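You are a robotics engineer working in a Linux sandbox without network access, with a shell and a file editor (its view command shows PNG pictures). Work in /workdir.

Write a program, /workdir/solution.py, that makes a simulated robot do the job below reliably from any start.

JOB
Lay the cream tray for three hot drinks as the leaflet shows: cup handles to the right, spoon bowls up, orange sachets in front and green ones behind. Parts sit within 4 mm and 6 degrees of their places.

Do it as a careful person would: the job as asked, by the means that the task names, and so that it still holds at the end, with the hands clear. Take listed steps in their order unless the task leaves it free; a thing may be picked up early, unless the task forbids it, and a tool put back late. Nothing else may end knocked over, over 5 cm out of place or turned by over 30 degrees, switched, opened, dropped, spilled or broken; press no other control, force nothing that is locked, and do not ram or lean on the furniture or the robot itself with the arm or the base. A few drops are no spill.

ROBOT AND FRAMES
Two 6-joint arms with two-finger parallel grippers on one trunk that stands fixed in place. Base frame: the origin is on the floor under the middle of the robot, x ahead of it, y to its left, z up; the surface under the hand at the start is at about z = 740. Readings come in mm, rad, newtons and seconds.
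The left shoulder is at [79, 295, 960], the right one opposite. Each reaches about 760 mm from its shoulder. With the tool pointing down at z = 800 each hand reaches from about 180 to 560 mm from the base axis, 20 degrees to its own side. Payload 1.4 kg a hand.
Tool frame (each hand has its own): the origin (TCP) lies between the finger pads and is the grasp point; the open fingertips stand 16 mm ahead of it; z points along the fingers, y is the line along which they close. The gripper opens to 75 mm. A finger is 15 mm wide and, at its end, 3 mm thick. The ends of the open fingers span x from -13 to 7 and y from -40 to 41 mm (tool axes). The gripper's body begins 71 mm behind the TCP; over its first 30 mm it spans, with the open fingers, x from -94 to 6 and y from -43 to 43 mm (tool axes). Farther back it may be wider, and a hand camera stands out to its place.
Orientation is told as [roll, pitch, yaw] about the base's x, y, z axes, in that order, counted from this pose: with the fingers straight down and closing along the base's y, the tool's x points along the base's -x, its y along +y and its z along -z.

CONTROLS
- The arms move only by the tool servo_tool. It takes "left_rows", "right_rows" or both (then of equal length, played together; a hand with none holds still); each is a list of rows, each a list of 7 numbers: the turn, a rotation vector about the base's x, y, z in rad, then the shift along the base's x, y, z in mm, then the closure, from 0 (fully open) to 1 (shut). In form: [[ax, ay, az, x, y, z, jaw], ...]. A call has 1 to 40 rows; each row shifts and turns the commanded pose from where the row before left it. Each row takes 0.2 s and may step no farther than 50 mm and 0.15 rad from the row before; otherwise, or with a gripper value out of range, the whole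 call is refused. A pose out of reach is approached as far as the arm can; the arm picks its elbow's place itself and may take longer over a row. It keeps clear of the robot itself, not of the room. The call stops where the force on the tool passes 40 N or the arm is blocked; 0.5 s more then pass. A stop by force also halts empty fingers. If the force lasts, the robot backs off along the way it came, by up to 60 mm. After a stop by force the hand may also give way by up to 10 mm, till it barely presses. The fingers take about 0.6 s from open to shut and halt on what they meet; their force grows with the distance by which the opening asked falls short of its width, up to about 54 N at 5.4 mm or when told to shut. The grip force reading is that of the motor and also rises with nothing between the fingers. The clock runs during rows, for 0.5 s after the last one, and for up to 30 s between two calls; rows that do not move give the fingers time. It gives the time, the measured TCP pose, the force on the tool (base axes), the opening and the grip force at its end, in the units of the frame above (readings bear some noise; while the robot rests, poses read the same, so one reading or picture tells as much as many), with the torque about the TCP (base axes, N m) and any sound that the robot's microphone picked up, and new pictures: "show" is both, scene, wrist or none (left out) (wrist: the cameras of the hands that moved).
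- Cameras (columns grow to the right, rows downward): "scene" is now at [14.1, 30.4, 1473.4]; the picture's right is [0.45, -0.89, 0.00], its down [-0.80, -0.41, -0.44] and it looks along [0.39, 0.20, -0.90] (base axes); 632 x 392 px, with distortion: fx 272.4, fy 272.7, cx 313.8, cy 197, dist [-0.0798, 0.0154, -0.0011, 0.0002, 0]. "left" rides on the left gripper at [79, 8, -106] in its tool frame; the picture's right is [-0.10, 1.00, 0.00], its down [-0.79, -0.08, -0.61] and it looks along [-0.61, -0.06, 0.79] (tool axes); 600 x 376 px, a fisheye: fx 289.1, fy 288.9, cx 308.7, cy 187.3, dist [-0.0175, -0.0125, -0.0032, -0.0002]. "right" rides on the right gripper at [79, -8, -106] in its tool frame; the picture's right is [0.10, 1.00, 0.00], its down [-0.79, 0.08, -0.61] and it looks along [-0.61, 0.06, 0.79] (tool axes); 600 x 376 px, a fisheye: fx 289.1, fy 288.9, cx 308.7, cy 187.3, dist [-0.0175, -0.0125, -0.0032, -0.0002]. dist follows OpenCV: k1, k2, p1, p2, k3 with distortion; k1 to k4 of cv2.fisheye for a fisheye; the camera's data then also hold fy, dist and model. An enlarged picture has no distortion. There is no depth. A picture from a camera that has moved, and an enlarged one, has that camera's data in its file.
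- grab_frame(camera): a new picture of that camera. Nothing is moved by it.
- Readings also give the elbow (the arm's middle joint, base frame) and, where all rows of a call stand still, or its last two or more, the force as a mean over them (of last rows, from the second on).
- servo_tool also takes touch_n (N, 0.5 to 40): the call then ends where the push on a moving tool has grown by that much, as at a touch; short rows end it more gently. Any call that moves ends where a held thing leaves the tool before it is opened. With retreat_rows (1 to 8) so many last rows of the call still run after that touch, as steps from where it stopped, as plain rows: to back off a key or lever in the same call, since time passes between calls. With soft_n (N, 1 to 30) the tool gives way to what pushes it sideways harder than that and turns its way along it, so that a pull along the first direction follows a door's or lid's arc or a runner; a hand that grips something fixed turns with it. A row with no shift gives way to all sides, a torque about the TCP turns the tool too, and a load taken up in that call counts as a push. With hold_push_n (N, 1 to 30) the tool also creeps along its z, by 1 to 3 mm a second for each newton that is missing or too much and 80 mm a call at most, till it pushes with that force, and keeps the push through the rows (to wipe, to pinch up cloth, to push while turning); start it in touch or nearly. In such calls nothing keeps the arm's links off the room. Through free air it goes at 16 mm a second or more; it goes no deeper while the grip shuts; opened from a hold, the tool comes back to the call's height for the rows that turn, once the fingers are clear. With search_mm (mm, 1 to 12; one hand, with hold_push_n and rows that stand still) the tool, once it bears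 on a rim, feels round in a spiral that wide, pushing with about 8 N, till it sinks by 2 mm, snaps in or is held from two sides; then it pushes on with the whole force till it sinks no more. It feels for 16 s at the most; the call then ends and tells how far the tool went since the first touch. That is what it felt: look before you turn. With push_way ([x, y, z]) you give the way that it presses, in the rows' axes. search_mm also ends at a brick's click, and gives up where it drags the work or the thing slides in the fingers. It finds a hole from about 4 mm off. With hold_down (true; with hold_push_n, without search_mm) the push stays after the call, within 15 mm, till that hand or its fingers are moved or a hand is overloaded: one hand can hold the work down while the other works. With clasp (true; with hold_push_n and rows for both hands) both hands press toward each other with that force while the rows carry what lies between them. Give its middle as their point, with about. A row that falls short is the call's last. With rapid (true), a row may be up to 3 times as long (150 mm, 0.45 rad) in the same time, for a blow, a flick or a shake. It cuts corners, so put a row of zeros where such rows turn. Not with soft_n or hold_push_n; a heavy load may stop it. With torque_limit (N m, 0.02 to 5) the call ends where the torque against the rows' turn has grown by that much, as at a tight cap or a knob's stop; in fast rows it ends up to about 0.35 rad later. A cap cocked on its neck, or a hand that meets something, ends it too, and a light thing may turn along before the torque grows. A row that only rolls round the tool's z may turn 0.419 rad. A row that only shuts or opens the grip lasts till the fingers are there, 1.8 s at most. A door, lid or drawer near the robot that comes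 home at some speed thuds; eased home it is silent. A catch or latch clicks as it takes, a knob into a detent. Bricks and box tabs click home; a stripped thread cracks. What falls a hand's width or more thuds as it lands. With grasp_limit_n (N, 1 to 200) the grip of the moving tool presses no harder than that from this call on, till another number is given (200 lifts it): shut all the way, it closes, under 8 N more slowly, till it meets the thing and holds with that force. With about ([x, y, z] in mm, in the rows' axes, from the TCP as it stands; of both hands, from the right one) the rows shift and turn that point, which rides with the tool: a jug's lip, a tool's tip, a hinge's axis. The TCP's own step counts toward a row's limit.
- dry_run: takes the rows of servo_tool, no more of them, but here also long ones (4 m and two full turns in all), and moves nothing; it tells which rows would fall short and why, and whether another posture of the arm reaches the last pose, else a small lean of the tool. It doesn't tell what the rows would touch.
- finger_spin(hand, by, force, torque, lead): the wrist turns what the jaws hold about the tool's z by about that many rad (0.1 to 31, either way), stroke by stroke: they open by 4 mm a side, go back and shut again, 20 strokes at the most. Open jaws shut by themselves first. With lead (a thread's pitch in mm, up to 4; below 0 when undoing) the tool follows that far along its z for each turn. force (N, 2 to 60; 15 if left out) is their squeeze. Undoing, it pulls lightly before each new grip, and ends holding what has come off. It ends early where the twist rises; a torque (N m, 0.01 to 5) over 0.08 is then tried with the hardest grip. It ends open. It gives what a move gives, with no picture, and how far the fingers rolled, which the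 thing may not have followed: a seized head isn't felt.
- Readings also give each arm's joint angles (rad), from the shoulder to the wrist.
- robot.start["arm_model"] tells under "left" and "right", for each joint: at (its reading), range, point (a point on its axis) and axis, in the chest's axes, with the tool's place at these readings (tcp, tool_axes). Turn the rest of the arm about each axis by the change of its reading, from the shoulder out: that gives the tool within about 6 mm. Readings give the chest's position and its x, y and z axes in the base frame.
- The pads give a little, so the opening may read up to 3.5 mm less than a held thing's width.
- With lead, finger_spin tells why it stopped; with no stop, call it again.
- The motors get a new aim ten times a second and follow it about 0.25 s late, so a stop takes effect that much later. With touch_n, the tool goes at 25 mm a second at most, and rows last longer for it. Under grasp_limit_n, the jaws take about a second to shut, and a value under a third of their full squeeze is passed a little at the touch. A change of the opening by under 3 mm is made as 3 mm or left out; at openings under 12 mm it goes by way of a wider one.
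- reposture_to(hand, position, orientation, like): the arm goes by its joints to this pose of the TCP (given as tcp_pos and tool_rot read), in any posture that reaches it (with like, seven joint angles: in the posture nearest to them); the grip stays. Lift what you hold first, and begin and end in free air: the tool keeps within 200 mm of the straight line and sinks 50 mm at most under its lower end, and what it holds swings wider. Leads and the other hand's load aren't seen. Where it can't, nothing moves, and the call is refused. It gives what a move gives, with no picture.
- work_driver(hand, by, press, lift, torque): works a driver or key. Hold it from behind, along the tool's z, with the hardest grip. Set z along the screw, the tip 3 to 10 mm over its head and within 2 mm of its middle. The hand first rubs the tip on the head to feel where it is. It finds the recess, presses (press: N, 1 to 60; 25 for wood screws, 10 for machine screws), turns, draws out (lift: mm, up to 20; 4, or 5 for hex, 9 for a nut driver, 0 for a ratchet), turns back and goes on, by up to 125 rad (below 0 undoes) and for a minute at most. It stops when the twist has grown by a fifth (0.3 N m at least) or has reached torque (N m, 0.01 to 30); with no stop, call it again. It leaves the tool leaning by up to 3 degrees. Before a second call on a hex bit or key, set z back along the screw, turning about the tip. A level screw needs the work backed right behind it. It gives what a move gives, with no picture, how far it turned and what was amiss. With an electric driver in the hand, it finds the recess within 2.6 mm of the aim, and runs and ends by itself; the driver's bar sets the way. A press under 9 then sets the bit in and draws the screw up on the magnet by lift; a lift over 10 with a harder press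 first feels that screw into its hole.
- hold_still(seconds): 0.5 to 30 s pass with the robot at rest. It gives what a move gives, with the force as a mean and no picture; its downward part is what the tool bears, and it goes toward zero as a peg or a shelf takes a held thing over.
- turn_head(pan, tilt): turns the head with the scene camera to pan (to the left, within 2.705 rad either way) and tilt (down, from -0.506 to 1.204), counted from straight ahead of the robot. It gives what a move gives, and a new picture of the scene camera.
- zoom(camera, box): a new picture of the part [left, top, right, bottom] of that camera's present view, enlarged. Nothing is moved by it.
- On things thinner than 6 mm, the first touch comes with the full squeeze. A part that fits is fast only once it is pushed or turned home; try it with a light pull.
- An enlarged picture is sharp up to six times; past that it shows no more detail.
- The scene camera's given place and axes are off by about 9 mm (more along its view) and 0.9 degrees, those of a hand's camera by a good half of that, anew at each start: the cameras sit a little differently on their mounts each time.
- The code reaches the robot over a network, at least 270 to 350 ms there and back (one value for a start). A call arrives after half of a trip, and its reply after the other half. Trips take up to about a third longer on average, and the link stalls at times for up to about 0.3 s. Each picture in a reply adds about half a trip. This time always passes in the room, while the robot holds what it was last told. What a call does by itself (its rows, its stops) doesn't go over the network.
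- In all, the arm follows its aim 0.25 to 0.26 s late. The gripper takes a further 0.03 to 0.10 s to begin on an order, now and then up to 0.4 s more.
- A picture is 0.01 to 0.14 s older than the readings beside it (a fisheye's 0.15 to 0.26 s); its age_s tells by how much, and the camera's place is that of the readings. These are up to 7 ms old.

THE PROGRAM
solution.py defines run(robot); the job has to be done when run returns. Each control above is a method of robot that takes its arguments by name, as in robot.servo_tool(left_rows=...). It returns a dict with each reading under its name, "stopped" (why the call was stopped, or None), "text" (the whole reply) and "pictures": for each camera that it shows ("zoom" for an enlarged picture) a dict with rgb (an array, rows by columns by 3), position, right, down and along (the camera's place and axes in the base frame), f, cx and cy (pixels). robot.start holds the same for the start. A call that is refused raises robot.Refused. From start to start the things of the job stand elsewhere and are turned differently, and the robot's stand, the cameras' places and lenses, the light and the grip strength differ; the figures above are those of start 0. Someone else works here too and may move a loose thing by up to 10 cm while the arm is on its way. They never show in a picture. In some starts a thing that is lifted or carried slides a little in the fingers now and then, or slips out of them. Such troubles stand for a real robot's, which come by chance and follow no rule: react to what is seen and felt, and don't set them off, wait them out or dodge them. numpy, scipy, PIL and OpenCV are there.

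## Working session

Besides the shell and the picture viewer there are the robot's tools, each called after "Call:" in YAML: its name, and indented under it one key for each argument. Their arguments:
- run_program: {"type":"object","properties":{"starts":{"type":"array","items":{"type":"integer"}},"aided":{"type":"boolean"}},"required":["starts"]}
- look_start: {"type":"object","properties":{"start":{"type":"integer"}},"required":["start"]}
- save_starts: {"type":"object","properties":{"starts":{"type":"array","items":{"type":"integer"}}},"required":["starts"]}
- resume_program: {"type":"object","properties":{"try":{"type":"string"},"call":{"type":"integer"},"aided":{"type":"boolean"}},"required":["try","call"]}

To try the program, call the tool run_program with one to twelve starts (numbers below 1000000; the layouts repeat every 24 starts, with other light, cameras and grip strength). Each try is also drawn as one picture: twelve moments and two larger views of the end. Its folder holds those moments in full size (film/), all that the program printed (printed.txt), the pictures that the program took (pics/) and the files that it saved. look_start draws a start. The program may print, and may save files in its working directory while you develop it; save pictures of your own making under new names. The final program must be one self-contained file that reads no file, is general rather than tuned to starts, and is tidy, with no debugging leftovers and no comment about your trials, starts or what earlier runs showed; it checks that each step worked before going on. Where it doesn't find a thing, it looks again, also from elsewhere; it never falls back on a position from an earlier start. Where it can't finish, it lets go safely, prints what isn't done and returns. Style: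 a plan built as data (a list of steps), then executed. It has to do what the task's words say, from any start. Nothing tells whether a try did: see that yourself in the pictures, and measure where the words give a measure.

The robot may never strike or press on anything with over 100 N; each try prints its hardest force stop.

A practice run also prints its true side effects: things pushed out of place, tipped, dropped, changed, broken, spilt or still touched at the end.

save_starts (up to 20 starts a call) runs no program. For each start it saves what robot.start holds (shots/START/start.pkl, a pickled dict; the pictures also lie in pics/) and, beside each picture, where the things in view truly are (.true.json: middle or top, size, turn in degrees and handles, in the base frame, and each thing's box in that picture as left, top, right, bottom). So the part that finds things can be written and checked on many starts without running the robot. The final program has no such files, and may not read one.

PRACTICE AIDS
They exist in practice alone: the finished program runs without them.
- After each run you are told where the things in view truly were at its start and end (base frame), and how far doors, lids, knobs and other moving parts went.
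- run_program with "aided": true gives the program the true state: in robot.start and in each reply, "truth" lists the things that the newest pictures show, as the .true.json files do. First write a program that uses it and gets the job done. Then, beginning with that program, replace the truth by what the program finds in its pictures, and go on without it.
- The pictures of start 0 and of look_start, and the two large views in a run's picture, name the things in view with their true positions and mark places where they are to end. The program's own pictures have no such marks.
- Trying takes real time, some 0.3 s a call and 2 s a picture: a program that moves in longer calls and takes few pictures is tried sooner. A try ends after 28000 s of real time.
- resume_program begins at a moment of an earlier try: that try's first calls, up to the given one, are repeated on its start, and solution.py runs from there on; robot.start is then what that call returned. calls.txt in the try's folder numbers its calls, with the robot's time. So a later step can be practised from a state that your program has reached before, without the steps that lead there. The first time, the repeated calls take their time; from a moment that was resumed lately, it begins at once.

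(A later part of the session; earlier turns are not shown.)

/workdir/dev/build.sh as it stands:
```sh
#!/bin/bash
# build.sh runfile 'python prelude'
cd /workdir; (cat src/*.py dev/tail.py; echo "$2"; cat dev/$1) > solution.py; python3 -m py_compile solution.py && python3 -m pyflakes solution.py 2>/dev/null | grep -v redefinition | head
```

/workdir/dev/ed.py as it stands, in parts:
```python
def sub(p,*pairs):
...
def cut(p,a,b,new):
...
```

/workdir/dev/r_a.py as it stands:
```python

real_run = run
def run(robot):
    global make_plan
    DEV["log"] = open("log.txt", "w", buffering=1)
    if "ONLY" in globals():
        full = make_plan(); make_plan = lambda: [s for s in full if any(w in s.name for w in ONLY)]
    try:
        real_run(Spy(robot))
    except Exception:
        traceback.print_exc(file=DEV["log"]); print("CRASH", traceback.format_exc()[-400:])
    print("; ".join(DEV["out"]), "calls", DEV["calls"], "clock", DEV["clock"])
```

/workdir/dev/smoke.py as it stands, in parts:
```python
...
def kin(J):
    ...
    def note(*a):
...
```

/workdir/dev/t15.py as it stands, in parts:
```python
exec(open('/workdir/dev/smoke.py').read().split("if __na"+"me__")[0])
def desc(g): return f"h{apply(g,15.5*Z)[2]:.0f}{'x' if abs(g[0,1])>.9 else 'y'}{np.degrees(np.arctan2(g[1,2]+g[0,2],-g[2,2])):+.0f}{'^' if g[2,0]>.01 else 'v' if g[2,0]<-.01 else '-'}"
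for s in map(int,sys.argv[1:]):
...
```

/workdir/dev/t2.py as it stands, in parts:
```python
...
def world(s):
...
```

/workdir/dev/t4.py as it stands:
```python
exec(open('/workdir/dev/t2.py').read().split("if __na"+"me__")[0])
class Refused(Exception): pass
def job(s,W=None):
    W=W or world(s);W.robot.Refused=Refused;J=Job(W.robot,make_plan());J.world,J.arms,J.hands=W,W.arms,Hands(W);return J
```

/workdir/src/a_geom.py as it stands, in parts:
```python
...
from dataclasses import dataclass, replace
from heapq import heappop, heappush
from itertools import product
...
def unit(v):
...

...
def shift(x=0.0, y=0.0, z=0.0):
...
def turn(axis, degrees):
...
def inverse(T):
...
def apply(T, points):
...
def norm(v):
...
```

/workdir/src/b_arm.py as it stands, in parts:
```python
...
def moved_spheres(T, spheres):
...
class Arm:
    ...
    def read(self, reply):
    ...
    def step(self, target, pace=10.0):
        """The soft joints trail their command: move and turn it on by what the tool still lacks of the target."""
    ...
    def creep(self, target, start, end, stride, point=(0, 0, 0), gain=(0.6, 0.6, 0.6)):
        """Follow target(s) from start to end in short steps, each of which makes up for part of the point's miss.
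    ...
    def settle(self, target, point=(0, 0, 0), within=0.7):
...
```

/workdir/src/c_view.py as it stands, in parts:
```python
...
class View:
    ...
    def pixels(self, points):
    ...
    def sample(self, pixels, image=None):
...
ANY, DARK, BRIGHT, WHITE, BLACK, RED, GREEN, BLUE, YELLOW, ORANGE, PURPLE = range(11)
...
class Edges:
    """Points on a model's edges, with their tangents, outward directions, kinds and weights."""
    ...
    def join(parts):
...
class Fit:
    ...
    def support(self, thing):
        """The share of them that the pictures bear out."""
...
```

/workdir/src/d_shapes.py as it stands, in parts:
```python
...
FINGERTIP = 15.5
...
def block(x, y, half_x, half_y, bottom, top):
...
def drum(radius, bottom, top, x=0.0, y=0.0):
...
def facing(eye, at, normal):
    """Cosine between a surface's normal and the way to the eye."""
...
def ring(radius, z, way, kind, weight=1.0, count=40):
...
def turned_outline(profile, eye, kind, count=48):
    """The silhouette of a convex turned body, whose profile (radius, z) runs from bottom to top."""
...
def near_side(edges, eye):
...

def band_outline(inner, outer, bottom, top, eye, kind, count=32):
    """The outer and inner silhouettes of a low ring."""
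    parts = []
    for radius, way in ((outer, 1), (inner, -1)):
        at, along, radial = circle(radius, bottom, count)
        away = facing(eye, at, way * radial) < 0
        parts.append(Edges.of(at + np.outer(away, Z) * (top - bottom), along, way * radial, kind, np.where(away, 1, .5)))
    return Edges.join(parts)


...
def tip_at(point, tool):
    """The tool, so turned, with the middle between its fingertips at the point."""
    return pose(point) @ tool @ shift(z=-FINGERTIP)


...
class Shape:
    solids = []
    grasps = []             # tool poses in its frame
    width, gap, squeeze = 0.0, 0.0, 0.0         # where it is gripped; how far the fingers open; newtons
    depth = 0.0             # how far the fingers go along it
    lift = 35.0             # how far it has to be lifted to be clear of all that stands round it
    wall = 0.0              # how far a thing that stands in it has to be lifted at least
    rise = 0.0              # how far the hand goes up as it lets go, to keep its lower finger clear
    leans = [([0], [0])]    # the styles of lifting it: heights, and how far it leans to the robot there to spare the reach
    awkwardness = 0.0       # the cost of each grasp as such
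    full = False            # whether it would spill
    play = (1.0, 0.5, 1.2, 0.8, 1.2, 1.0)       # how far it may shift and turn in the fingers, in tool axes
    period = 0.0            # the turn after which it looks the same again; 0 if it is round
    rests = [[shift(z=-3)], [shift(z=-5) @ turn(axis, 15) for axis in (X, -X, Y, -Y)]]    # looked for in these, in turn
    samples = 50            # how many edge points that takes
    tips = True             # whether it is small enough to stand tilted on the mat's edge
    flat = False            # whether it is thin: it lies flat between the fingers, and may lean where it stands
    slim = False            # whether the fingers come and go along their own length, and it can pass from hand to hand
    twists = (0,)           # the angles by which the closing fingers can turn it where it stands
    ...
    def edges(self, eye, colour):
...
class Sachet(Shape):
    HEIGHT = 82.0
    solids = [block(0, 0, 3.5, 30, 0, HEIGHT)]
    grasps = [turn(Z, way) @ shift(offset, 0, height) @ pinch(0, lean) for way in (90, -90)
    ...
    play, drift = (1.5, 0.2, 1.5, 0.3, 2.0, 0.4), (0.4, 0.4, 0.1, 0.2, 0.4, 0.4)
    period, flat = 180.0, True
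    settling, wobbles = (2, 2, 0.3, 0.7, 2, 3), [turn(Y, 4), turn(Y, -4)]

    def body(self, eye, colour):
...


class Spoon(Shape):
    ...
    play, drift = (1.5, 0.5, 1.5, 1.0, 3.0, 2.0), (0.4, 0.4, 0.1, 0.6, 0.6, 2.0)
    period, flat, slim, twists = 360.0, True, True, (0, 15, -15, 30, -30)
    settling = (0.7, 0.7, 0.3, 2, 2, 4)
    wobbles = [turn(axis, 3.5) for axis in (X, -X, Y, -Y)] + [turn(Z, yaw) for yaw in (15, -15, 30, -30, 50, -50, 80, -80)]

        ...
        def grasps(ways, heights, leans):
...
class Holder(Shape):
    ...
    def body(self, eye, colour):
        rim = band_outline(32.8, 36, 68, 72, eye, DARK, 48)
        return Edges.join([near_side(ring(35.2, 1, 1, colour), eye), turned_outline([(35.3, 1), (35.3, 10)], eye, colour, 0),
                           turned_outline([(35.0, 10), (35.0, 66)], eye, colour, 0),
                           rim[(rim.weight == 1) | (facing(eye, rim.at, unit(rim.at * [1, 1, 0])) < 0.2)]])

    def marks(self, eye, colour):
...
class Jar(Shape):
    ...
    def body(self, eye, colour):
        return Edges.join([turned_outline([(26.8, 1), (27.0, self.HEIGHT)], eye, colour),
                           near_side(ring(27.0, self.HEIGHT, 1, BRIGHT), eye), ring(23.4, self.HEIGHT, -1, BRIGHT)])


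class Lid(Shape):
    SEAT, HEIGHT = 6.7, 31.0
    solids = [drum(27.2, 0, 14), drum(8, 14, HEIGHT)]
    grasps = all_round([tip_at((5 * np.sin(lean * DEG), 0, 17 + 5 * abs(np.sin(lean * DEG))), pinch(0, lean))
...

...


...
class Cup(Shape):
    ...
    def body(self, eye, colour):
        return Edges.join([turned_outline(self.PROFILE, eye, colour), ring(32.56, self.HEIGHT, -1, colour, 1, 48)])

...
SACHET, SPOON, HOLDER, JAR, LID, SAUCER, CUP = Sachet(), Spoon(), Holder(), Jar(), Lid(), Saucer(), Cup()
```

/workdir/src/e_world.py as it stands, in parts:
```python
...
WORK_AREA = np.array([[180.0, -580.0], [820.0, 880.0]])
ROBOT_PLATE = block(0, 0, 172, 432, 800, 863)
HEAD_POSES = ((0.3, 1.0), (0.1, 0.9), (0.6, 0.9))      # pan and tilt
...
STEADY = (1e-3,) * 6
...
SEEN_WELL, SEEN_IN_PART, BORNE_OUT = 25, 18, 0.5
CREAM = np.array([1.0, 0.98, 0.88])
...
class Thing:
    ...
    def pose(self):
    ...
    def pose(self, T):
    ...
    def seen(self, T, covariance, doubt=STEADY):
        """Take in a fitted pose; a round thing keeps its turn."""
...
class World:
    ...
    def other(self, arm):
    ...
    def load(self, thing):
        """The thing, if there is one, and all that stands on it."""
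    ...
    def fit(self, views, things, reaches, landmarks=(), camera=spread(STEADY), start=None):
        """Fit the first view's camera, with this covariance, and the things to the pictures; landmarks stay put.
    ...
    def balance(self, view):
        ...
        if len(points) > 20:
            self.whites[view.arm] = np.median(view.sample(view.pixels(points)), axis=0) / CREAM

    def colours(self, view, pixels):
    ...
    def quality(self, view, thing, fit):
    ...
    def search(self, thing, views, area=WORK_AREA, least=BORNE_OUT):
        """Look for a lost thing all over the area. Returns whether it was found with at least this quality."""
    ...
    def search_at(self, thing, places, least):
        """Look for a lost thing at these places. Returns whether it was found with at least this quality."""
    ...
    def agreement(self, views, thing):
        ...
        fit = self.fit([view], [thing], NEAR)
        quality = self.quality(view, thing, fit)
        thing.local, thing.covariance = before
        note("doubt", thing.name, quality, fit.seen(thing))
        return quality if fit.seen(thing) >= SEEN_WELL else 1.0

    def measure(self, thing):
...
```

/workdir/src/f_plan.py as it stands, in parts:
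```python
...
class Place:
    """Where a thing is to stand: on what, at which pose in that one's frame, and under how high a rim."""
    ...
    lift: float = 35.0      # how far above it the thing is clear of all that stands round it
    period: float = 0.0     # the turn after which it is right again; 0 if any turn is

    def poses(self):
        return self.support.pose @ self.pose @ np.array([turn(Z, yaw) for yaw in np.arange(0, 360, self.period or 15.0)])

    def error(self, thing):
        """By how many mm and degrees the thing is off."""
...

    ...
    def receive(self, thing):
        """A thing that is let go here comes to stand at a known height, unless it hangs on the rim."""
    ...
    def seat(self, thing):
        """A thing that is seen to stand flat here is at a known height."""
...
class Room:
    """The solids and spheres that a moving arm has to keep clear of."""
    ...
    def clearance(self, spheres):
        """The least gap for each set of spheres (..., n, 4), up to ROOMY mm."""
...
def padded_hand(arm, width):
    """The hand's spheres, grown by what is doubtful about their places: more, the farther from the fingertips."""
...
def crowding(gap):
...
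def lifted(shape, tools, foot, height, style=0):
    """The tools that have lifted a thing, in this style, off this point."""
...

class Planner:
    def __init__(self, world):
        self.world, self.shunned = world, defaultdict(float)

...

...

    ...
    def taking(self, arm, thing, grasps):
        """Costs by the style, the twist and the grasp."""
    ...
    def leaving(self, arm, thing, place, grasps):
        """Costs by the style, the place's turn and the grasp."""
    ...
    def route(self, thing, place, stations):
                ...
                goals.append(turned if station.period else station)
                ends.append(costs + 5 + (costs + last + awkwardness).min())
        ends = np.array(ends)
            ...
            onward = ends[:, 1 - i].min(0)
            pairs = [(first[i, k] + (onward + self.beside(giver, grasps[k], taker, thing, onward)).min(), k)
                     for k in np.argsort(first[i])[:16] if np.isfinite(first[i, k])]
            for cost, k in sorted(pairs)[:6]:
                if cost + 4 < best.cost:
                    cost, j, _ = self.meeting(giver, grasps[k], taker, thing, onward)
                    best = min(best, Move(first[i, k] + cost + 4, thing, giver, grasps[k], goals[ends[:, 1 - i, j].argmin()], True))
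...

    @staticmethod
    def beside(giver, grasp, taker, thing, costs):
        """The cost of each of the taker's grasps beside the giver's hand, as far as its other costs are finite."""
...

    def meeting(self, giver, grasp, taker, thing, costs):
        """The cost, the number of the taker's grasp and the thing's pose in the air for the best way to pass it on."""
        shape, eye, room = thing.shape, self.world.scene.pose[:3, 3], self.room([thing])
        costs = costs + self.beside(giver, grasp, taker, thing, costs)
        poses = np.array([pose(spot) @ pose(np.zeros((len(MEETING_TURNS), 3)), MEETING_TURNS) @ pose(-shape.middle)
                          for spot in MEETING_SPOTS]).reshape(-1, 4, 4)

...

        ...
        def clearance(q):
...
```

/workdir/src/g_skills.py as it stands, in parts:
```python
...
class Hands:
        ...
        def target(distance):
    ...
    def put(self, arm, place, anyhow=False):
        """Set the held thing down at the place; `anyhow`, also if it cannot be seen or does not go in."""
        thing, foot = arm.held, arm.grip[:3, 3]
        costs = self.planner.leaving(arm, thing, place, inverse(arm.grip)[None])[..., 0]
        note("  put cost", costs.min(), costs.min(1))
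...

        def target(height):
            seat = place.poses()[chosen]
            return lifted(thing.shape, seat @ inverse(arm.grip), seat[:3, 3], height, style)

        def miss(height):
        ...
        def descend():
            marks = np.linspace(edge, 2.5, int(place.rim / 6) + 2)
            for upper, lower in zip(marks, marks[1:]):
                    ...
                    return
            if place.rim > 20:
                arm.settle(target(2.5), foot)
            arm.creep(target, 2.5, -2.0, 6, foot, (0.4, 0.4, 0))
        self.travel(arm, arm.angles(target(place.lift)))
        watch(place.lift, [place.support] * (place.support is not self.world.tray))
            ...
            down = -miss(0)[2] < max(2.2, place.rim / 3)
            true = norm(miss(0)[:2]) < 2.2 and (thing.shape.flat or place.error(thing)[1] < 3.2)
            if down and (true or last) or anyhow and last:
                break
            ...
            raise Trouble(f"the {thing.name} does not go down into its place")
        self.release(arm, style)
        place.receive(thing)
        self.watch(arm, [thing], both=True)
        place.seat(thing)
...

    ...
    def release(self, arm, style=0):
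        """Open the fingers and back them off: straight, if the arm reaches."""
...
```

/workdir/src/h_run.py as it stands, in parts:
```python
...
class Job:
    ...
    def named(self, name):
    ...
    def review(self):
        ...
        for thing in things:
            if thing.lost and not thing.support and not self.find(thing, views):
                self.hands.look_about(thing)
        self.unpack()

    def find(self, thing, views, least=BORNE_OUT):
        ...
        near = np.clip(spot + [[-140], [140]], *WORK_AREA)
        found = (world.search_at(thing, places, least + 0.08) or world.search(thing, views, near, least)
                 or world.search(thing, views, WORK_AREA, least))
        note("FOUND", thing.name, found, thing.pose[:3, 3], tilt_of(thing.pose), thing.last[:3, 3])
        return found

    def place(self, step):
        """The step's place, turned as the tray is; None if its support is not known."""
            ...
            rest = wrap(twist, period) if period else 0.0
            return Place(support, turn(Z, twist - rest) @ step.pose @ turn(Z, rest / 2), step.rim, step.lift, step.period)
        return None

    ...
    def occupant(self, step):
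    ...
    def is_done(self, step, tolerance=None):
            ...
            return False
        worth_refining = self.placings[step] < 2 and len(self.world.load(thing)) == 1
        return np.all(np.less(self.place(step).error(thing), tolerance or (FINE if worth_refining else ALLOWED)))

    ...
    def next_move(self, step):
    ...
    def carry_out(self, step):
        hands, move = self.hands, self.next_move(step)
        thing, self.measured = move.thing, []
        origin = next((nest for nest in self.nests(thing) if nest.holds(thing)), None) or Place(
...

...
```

View /workdir/m.png

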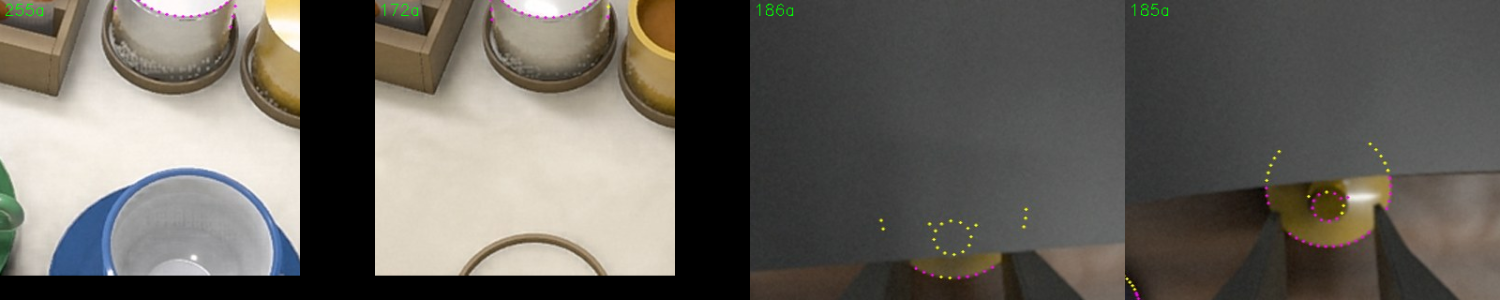

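```bash
cd /workdir/dev; cat ed.py; cat > e.py <<'E'
from ed import *
sub('../src/d_shapes.py',
('''def band_outline(''','''def from_above(edges, eye):
    """The edges of a mouth tell nothing to an eye that sees it edge on."""
    return edges[facing(eye, edges.at, Z) > 0.2]


def band_outline('''),
('''        rim = band_outline(32.8, 36, 68, 72, eye, DARK, 48)
        return Edges.join([near_side(ring(35.2, 1, 1, colour), eye), turned_outline([(35.3, 1), (35.3, 10)], eye, colour, 0),
                           turned_outline([(35.0, 10), (35.0, 66)], eye, colour, 0),
                           rim[(rim.weight == 1) | (facing(eye, rim.at, unit(rim.at * [1, 1, 0])) < 0.2)]])
''','''        outer, inner = turned_outline([(36, 68), (36, 72)], eye, DARK), band_outline(32.8, 36, 68, 72, eye, DARK, 48)[48:]
        return Edges.join([near_side(ring(35.2, 1, 1, colour), eye), turned_outline([(35.3, 1), (35.3, 10)], eye, colour, 0),
                           turned_outline([(35.0, 10), (35.0, 66)], eye, colour, 0), outer[outer.at[:, 2] > 71],
                           from_above(inner, eye)])
'''),
('''        return Edges.join([turned_outline([(26.8, 1), (27.0, self.HEIGHT)], eye, colour),
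                           near_side(ring(27.0, self.HEIGHT, 1, BRIGHT), eye), ring(23.4, self.HEIGHT, -1, BRIGHT)])
''','''        mouth = Edges.join([near_side(ring(27.0, self.HEIGHT, 1, BRIGHT), eye), ring(23.4, self.HEIGHT, -1, BRIGHT)])
        return Edges.join([turned_outline([(26.8, 1), (27.0, self.HEIGHT)], eye, colour), from_above(mouth, eye)])
'''),
('''    solids = [drum(27.2, 0, 14), drum(8, 14, HEIGHT)]''','''    solids = [drum(28.5, 0, 14), drum(8, 14, HEIGHT)]'''),
('''        return Edges.join([turned_outline(self.PROFILE, eye, colour), ring(32.56, self.HEIGHT, -1, colour, 1, 48)])''',
'''        mouth = ring(32.56, self.HEIGHT, -1, colour, 1, 48)
        return Edges.join([turned_outline(self.PROFILE, eye, colour), from_above(mouth, eye)])'''),
('''    return pose(point) @ tool @ shift(z=-FINGERTIP)''','''    return pose(point) @ tool @ shift(z=-FINGERTIP)'''),
('''    awkwardness = 0.0       # the cost of each grasp as such
''','''    slant = 0.0             # how far its foot is set forward for each degree that it leans in its place
    awkwardness = 0.0       # the cost of each grasp as such
'''),
('''    period, flat = 180.0, True
''','''    period, flat, slant = 180.0, True, -0.4
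'''),
('''    period, flat, slim, twists = 360.0, True, True, (0, 15, -15, 30, -30)
''','''    period, flat, slim, slant, twists = 360.0, True, True, 0.4, (0, 15, -15, 30, -30)
'''),
)
sub('../src/e_world.py',
('block(0, 0, 172, 432, 800, 863)','block(0, 0, 180, 432, 800, 866)'),
('''            self.whites[view.arm] = np.median(view.sample(view.pixels(points)), axis=0) / CREAM
''','''            white = np.median(view.sample(view.pixels(points)), axis=0) / CREAM
            overexposed = white[0] > 250
            self.whites[view.arm] = np.full(3, white.max()) if overexposed else white
'''),
('''        quality = self.quality(view, thing, fit)
        thing.local, thing.covariance = before
        note("doubt", thing.name, quality, fit.seen(thing))
        return quality if fit.seen(thing) >= SEEN_WELL else 1.0
''','''        thing.local, thing.covariance = before
        note("doubt", thing.name, fit.support(thing), fit.seen(thing))
        return fit.support(thing) if fit.seen(thing) >= SEEN_WELL else 1.0
'''),
)
sub('../src/f_plan.py',
('''    period: float = 0.0     # the turn after which it is right again; 0 if any turn is
''','''    period: float = 0.0     # the turn after which it is right again; 0 if any turn is
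    lead: float = 0.0       # the turn that the support lacks, and is to be given by the thing that goes into it
'''),
('''ends.append(costs + 5 + (costs''','''ends.append(costs + (12 if thing.shape.slim else 5) + (costs'''),
)
sub('../src/g_skills.py',
('''            seat = place.poses()[chosen]
            return lifted(thing.shape, seat @ inverse(arm.grip), seat[:3, 3], height, style)
''','''            seat = shift(shape.slant * shape.leans[style][1][0]) @ place.poses()[chosen]
            return lifted(shape, seat @ inverse(arm.grip), seat[:3, 3], height, style)
'''),
('''        thing, foot = arm.held, arm.grip[:3, 3]
''','''        thing, shape, foot = arm.held, arm.held.shape, arm.grip[:3, 3]
'''),
('''            if place.rim > 20:
                arm.settle(target(2.5), foot)
            arm.creep(target, 2.5, -2.0, 6, foot, (0.4, 0.4, 0))
''','''            if shape.flat:
                arm.settle(target(3), foot)
            if not shape.slim:      # pressing on a slim thing would swing its foot aside
                arm.creep(target, 3, -2, 6, foot, (0.4, 0.4, 0))
'''),
('np.linspace(edge, 2.5, int','np.linspace(edge, 3, int'),
('''            true = norm(miss(0)[:2]) < 2.2 and (thing.shape.flat or place.error(thing)[1] < 3.2)
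''','''            true = shape.slim or norm(miss(0)[:2]) < 2.2 and (shape.flat or place.error(thing)[1] < 3.2)
'''),
('''        self.release(arm, style)
        place.receive(thing)
''','''        if abs(place.lead) > 1.5:
            axis = place.support.pose
            arm.settle(axis @ turn(Z, 1.8 * np.clip(place.lead, -8, 8)) @ inverse(axis) @ target(3), foot)
            note("  lead", place.lead)
        self.release(arm, style)
        place.receive(thing)
'''),
)
sub('../src/h_run.py',
('''        found = (world.search_at(thing, places, least + 0.08) or world.search(thing, views, near, least)
                 or world.search(thing, views, WORK_AREA, least))
''','''        found = world.search_at(thing, places, least + 0.08) or not thing.shape.flat and any(
            world.search(thing, views, area, least) for area in (near, WORK_AREA))
'''),
('''            if thing.lost and not thing.support and not self.find(thing, views):
''','''            if thing.lost and not thing.support and not self.find(thing, views) and not thing.shape.flat:
'''),
('''            return Place(support, turn(Z, twist - rest) @ step.pose @ turn(Z, rest / 2), step.rim, step.lift, step.period)
''','''            local = turn(Z, twist - rest) @ step.pose @ turn(Z, rest / 2)
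            return Place(support, local, step.rim, step.lift, step.period, rest)
'''),
('''        worth_refining = self.placings[step] < 2 and len(self.world.load(thing)) == 1
''','''        worth_refining = self.placings[step] < 2 and all(rider.shape.slim for rider in self.world.load(thing)[1:])
'''),
('''        hands, move = self.hands, self.next_move(step)
''','''        """Make one move toward a step. A thing that is too crowded to be gripped is turned by what stands in it."""
        riders = [other for other in self.plan if other.support == step.name and self.occupant(other)]
        hands, move = self.hands, self.next_move(riders[-1] if len(riders) > 1 else step)
'''),
)
E
python3 e.py; cd ..; cat dev/all.sh; dev/build.sh r_a.py ''; time dev/all.sh smoke.py 24
```

```text
def sub(p,*pairs):
    p='/workdir/'+p;s=open(p).read()
    for a,b in pairs:
        assert s.count(a)==1,(p,a,s.count(a));s=s.replace(a,b)
    open(p,'w').write(s)
def cut(p,a,b,new):
    p='/workdir/'+p;s=open(p).read();i=s.index(a);j=s.index(b,i) if b else len(s);open(p,'w').write(s[:i]+new+s[j:])
#!/bin/bash
# all.sh script first
cd /workdir; f=${2:-0}; (TRUE=1 python3 dev/$1 $(seq $f $((f+11))) > /tmp/a.txt 2>&1 &  TRUE=1 python3 dev/$1 $(seq $((f+12)) $((f+23))) > /tmp/b.txt 2>&1; wait); cat /tmp/a.txt /tmp/b.txt | cut -c1-260
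24 0 [420 270] 841 [0.58 1.46] hhol21l sspo13l> rel sspo15l> sspo14l>
25 1 [466 186] 875 [0.7  1.49] psac12l osac10l rel psac18l rel sspo19l> rel sspo20r>H
26 2 [420 220] 818 [0.73 1.44] sspo12l> sspo16l> rsau11l
27 3 [420 220] 819 [0.67 1.46] sspo12l> sspo18l>
28 4 [470 170] 836 [0.66 1.4 ] psac13l osac11l rel psac19l rel osac28r> osac14l sspo20l> rel
29 5 [416 235] 841 [0.72 1.46] sspo12l> sspo16l> sspo16l> rsau11l
30 6 [420 170] 877 [0.71 1.47] psac9l psac10l sspo15l> sspo19r>H
31 7 [416 301] 800 [0.73 1.44] sspo13l> rel sspo13l> sspo13l>
32 8 [412 152] 803 [0.65 1.43] psac9r psac10l sspo14l> sspo22r>H rsau11l
33 9 [420 220] 873 [0.72 1.46] sspo14l> sspo19r>H
34 10 [470 170] 853 [0.68 1.49] psac14l osac12l psac19l osac22r> sspo22rH rel sspo22r>H
35 11 [420 170] 859 [0.7  1.49] sspo13l> sspo16l> rsau12l
36 12 [470 170] 832 [0.66 1.46] psac12l osac11l psac17l osac27r> osac12l sspo19l> rel
37 13 [470 120] 970 [0.68 1.45] gsac10l psac10l osac13l gsac10l psac22r> psac10l osac20r> osac10l sspo25r>H rel sspo24r>H
38 14 [470 141] 897 [0.65 1.42] gsac11l psac17l osac13l gsac20r> gsac11l rel psac26l rel osac25r> osac10l sspo24r>H rel sspo21r>H
39 15 [420 270] 842 [0.74 1.47] sspo13l> rel sspo16l> sspo15l> rsau10l
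40 16 [418 208] 819 [0.69 1.46] sspo13l> sspo19l> rsau10l
41 17 [420 270] 842 [0.69 1.46] sspo14l> sspo15l> sspo15l> rsau10l
42 18 [420 120] 819 [0.64 1.44] psac11l rel sspo22r>H
43 19 [468 241] 833 [0.65 1.46] gsac11l psac12l osac10l gsac26r> gsac12l rel psac20l> rel osac29l> hhol10l sspo23rH rel sspo18l
44 20 [420 170] 858 [0.73 1.43] sspo14l> sspo16l> rsau10l
45 21 [420 270] 838 [0.72 1.46] sspo12l> sspo15l> sspo15l> rsau10l
46 22 [470 133] 849 [0.67 1.46] gsac10l psac17l osac12l gsac9l psac20l rel osac20r> sspo22r>H sspo21rH
47 23 [470 220] 855 [0.67 1.46] gsac9l rel psac12l osac10l gsac21r> gsac10l psac22l rel osac25r> osac13l rel sspo22r>H relTraceback (most recent call last):
  File "/workdir/dev/e.py", line 2, in <module>
    sub('../src/d_shapes.py',
    ~~~^^^^^^^^^^^^^^^^^^^^^^
    ('''def band_outline(''','''def from_above(edges, eye):
    ^^^^^^^^^^^^^^^^^^^^^^^^^^^^^^^^^^^^^^^^^^^^^^^^^^^^^^^
    ...<33 lines>...
    '''),
    ^^^^^
    )
    ^
  File "/workdir/dev/ed.py", line 2, in sub
    p='/workdir/'+p;s=open(p).read()
                      ~~~~^^^
FileNotFoundError: [Errno 2] No such file or directory: '/workdir/../src/d_shapes.py'

real	4m59.294s
user	9m32.107s
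sys	0m4.032s
```

```bash
cd /workdir/dev; sed -i "s#'../src#'src#" e.py; python3 e.py; cd ..; dev/build.sh r_a.py 'ONLY=("holder","spoon")'; time W=holder,spoon dev/all.sh smoke.py 0
```

```text
0 0 [420 270] 250 [0.76 1.39] sspo19l> sspo22l>
1 1 [466 186] 283 [0.67 1.49] sspo30r>H sspo34r>H rel sspo21rH
2 2 [420 220] 246 [0.86 1.49] sspo26r>H sspo22rH
3 3 [420 220] 246 [0.79 1.49] sspo26r>H
4 4 [470 170] 205 [0.7  1.38] sspo24rH rel sspo22rH
5 5 [416 235] 246 [0.85 1.42] sspo26r>H
6 6 [420 170] 241 [0.7  1.47] sspo30r>H sspo22rH
7 7 [416 301] 231 [0.76 1.41] sspo18l> sspo20l> sspo16l
8 8 [412 152] 245 [1.   1.46] sspo20rH rel sspo31r>H sspo23rH
9 9 [420 220] 268 [0.76 1.43] sspo20l> sspo26r>H
10 10 [470 170] 283 [0.67 1.45] sspo31r>H sspo41r>H rel sspo22rH
11 11 [420 170] 241 [0.92 1.47] sspo30r>H sspo22rH
12 12 [470 170] 205 [0.7  1.38] sspo24rH rel sspo22rH
13 13 [470 120] 243 [0.7  1.45] sspo30rH rel sspo32r>H sspo22rH
14 14 [470 141] 205 [0.73 1.37] sspo26rH rel sspo22rH
15 15 [420 270] 250 [0.76 1.39] sspo19l> sspo22l> sspo22rH
16 16 [418 208] 268 [0.77 1.43] sspo22l> sspo25r>H
17 17 [420 270] 250 [0.75 1.39] sspo19l> sspo22l> sspo22rH
18 18 [420 120] 245 [0.93 1.46] sspo28r>H sspo22rH
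19 19 [468 241] 286 [0.72 1.46] sspo32r>H rel sspo30r>H sspo21rH
20 20 [420 170] 241 [0.92 1.47] sspo30r>H sspo22rH
21 21 [420 270] 250 [0.75 1.39] sspo19l> sspo22l>
22 22 [470 133] 242 [0.69 1.45] rel sspo32r>H sspo22rH
23 23 [470 220] 245 [0.72 1.46] rel sspo30r>H
real	2m9.175s
user	4m2.135s
sys	0m4.330s
```

```bash
cd /workdir/dev; cat > e.py <<'E'
from ed import *
sub('src/f_plan.py',
('''            pairs = [(first[i, k] + (onward + self.beside(giver, grasps[k], taker, thing, onward)).min(), k)
                     for k in np.argsort(first[i])[:16] if np.isfinite(first[i, k])]
            for cost, k in sorted(pairs)[:6]:
                if cost + 4 < best.cost:
''','''            bounds = first[i] + (onward + pairings(giver, taker, thing.shape)).min(1) + 4
            for k in np.argsort(bounds)[:8]:
                if bounds[k] < best.cost:
'''),
('''        costs = costs + self.beside(giver, grasp, taker, thing, costs)
''','''        costs = costs + beside(giver, grasp, taker, shape)
'''),
('''class Planner:
''','''def beside(giver, grasp, taker, shape):
    """The cost of each of the taker's grasps beside the giver's hand."""
    room = Room([], moved_spheres(grasp, padded_hand(giver, shape.gap)), -np.inf)
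    hands = moved_spheres(np.array([shape.grasps, shape.grasps @ shift(z=-30)]), padded_hand(taker, shape.gap))
    return crowding(0.7 * room.clearance(hands).min(0) - 4)


@cache
def pairings(giver, taker, shape):
    return np.array([beside(giver, grasp, taker, shape) for grasp in shape.grasps])


class Planner:
'''))
cut('src/f_plan.py','''    @staticmethod
    def beside(''','''    def meeting(''','')
sub('src/a_geom.py',('from heapq','from functools import cache\nfrom heapq'))
E
python3 e.py; cd ..; cat > dev/t19.py <<'E'
exec(open('/workdir/dev/smoke.py').read().split("if __na"+"me__")[0])
def desc(g): return f"h{apply(g,15.5*Z)[2]:.0f}{'x' if abs(g[0,1])>.9 else 'y'}{np.degrees(np.arctan2(g[1,2]+g[0,2],-g[2,2])):+.0f}{'^' if g[2,0]>.01 else 'v' if g[2,0]<-.01 else '-'}"
for s in map(int,sys.argv[1:]):
    J=job(s%24);kin(J);P=J.hands.planner;W=J.world;L,R=J.arms
    for st in J.plan[:7]:
        t=[t for t in J.named(st.name) if t.support is not W.tray][0];t.put(J.place(st).poses()[0],STEADY,W.tray)
    G=SPOON.grasps;spoons=J.named('spoon');B=pairings(R,L,SPOON)
    for st in J.plan[7:10]:
      l=P.leaving(L,spoons[0],J.place(st),G).min((0,1));out=[]
      for n,sp in enumerate(spoons):
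        F=P.taking(R,sp,G).min((0,1));T=F+(B+l).min(1);res=[]
        for k in np.argsort(T)[:8]:
            c,j,_=P.meeting(R,G[k],L,sp,l);res.append((F[k]+c+4,f"#{n} {desc(G[k])} {F[k]:.0f} b{B[k,j]:.0f} m{c-B[k,j]-l[j]:.0f} {desc(G[j])} {l[j]:.0f}"))
        out.append("%.0f:%s"%min(res))
      print(s,*out,sep=' | ')
E
time TRUE=1 python3 dev/t19.py 2 6 0 10
```

```text
2 | 15:#0 h69x-50^ 3 b3 m4 h100x+40^ 1 | 18:#1 h69x-50^ 5 b3 m4 h100x+40^ 1 | 20:#2 h69x-50^ 7 b3 m4 h100x+40^ 1
2 | 16:#0 h60x-40^ 2 b3 m2 h103x+70v 5 | 16:#1 h60x-40^ 2 b3 m2 h103x+70v 5 | 17:#2 h52x-40^ 3 b1 m3 h105x+80v 7
2 | 15:#0 h60x+40^ 1 b3 m2 h103x-70v 4 | 15:#1 h60x+40^ 1 b3 m2 h103x-70v 4 | 13:#2 h61x+50^ 4 b0 m2 h102x-60v 3
6 | 14:#0 h62x+60^ 4 b0 m4 h99x-30^ 3 | 15:#1 h62x+60^ 4 b0 m4 h99x-30^ 3 | 15:#2 h62x+60^ 4 b0 m4 h99x-30^ 3
6 | 15:#0 h60x-40^ 1 b3 m2 h103x+70v 4 | 16:#1 h60x-40^ 2 b3 m2 h103x+70v 4 | 16:#2 h60x-40^ 2 b3 m2 h103x+70v 4
6 | 12:#0 h53x+50^ 3 b0 m2 h102x-60v 3 | 12:#1 h53x+50^ 2 b0 m2 h102x-60v 3 | 12:#2 h53x+50^ 3 b0 m2 h102x-60v 3
0 | 16:#0 h61x-50^ 7 b0 m4 h100x+40^ 1 | 20:#1 h69x-50^ 8 b3 m4 h100x+40^ 1 | 20:#2 h69x-50^ 8 b3 m4 h100x+40^ 1
0 | 17:#0 h60x-40^ 3 b3 m2 h103x+70v 5 | 19:#1 h60x-40^ 4 b3 m2 h103x+70v 5 | 21:#2 h69x-50^ 8 b4 m2 h102x+60v 3
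0 | 15:#0 h60x+40^ 1 b3 m2 h103x-70v 4 | 12:#1 h61x+50^ 2 b0 m2 h102x-60v 3 | 12:#2 h53x+50^ 3 b0 m2 h102x-60v 3
10 | 31:#0 h69x-50^ 3 b3 m4 h100x+40^ 17 | 32:#1 h69x-50^ 4 b3 m4 h100x+40^ 17 | 35:#2 h69x-50^ 8 b3 m4 h100x+40^ 17
10 | 15:#0 h52x-40^ 2 b1 m3 h105x+80v 6 | 15:#1 h52x-40^ 2 b1 m3 h105x+80v 6 | 18:#2 h52x-40^ 5 b1 m3 h105x+80v 6
10 | 12:#0 h53x+50^ 3 b0 m2 h102x-60v 3 | 15:#1 h60x+40^ 2 b3 m2 h103x-70v 4 | 15:#2 h60x+40^ 2 b3 m2 h103x-70v 4/workdir/dev/t19.py:13: RuntimeWarning: invalid value encountered in scalar subtract
  c,j,_=P.meeting(R,G[k],L,sp,l);res.append((F[k]+c+4,f"#{n} {desc(G[k])} {F[k]:.0f} b{B[k,j]:.0f} m{c-B[k,j]-l[j]:.0f} {desc(G[j])} {l[j]:.0f}"))

real	1m45.671s
user	1m39.986s
sys	0m5.531s
```

```bash
cd /workdir; dev/build.sh r_a.py 'ONLY=("holder","spoon")'
```

```text
(no output)
```

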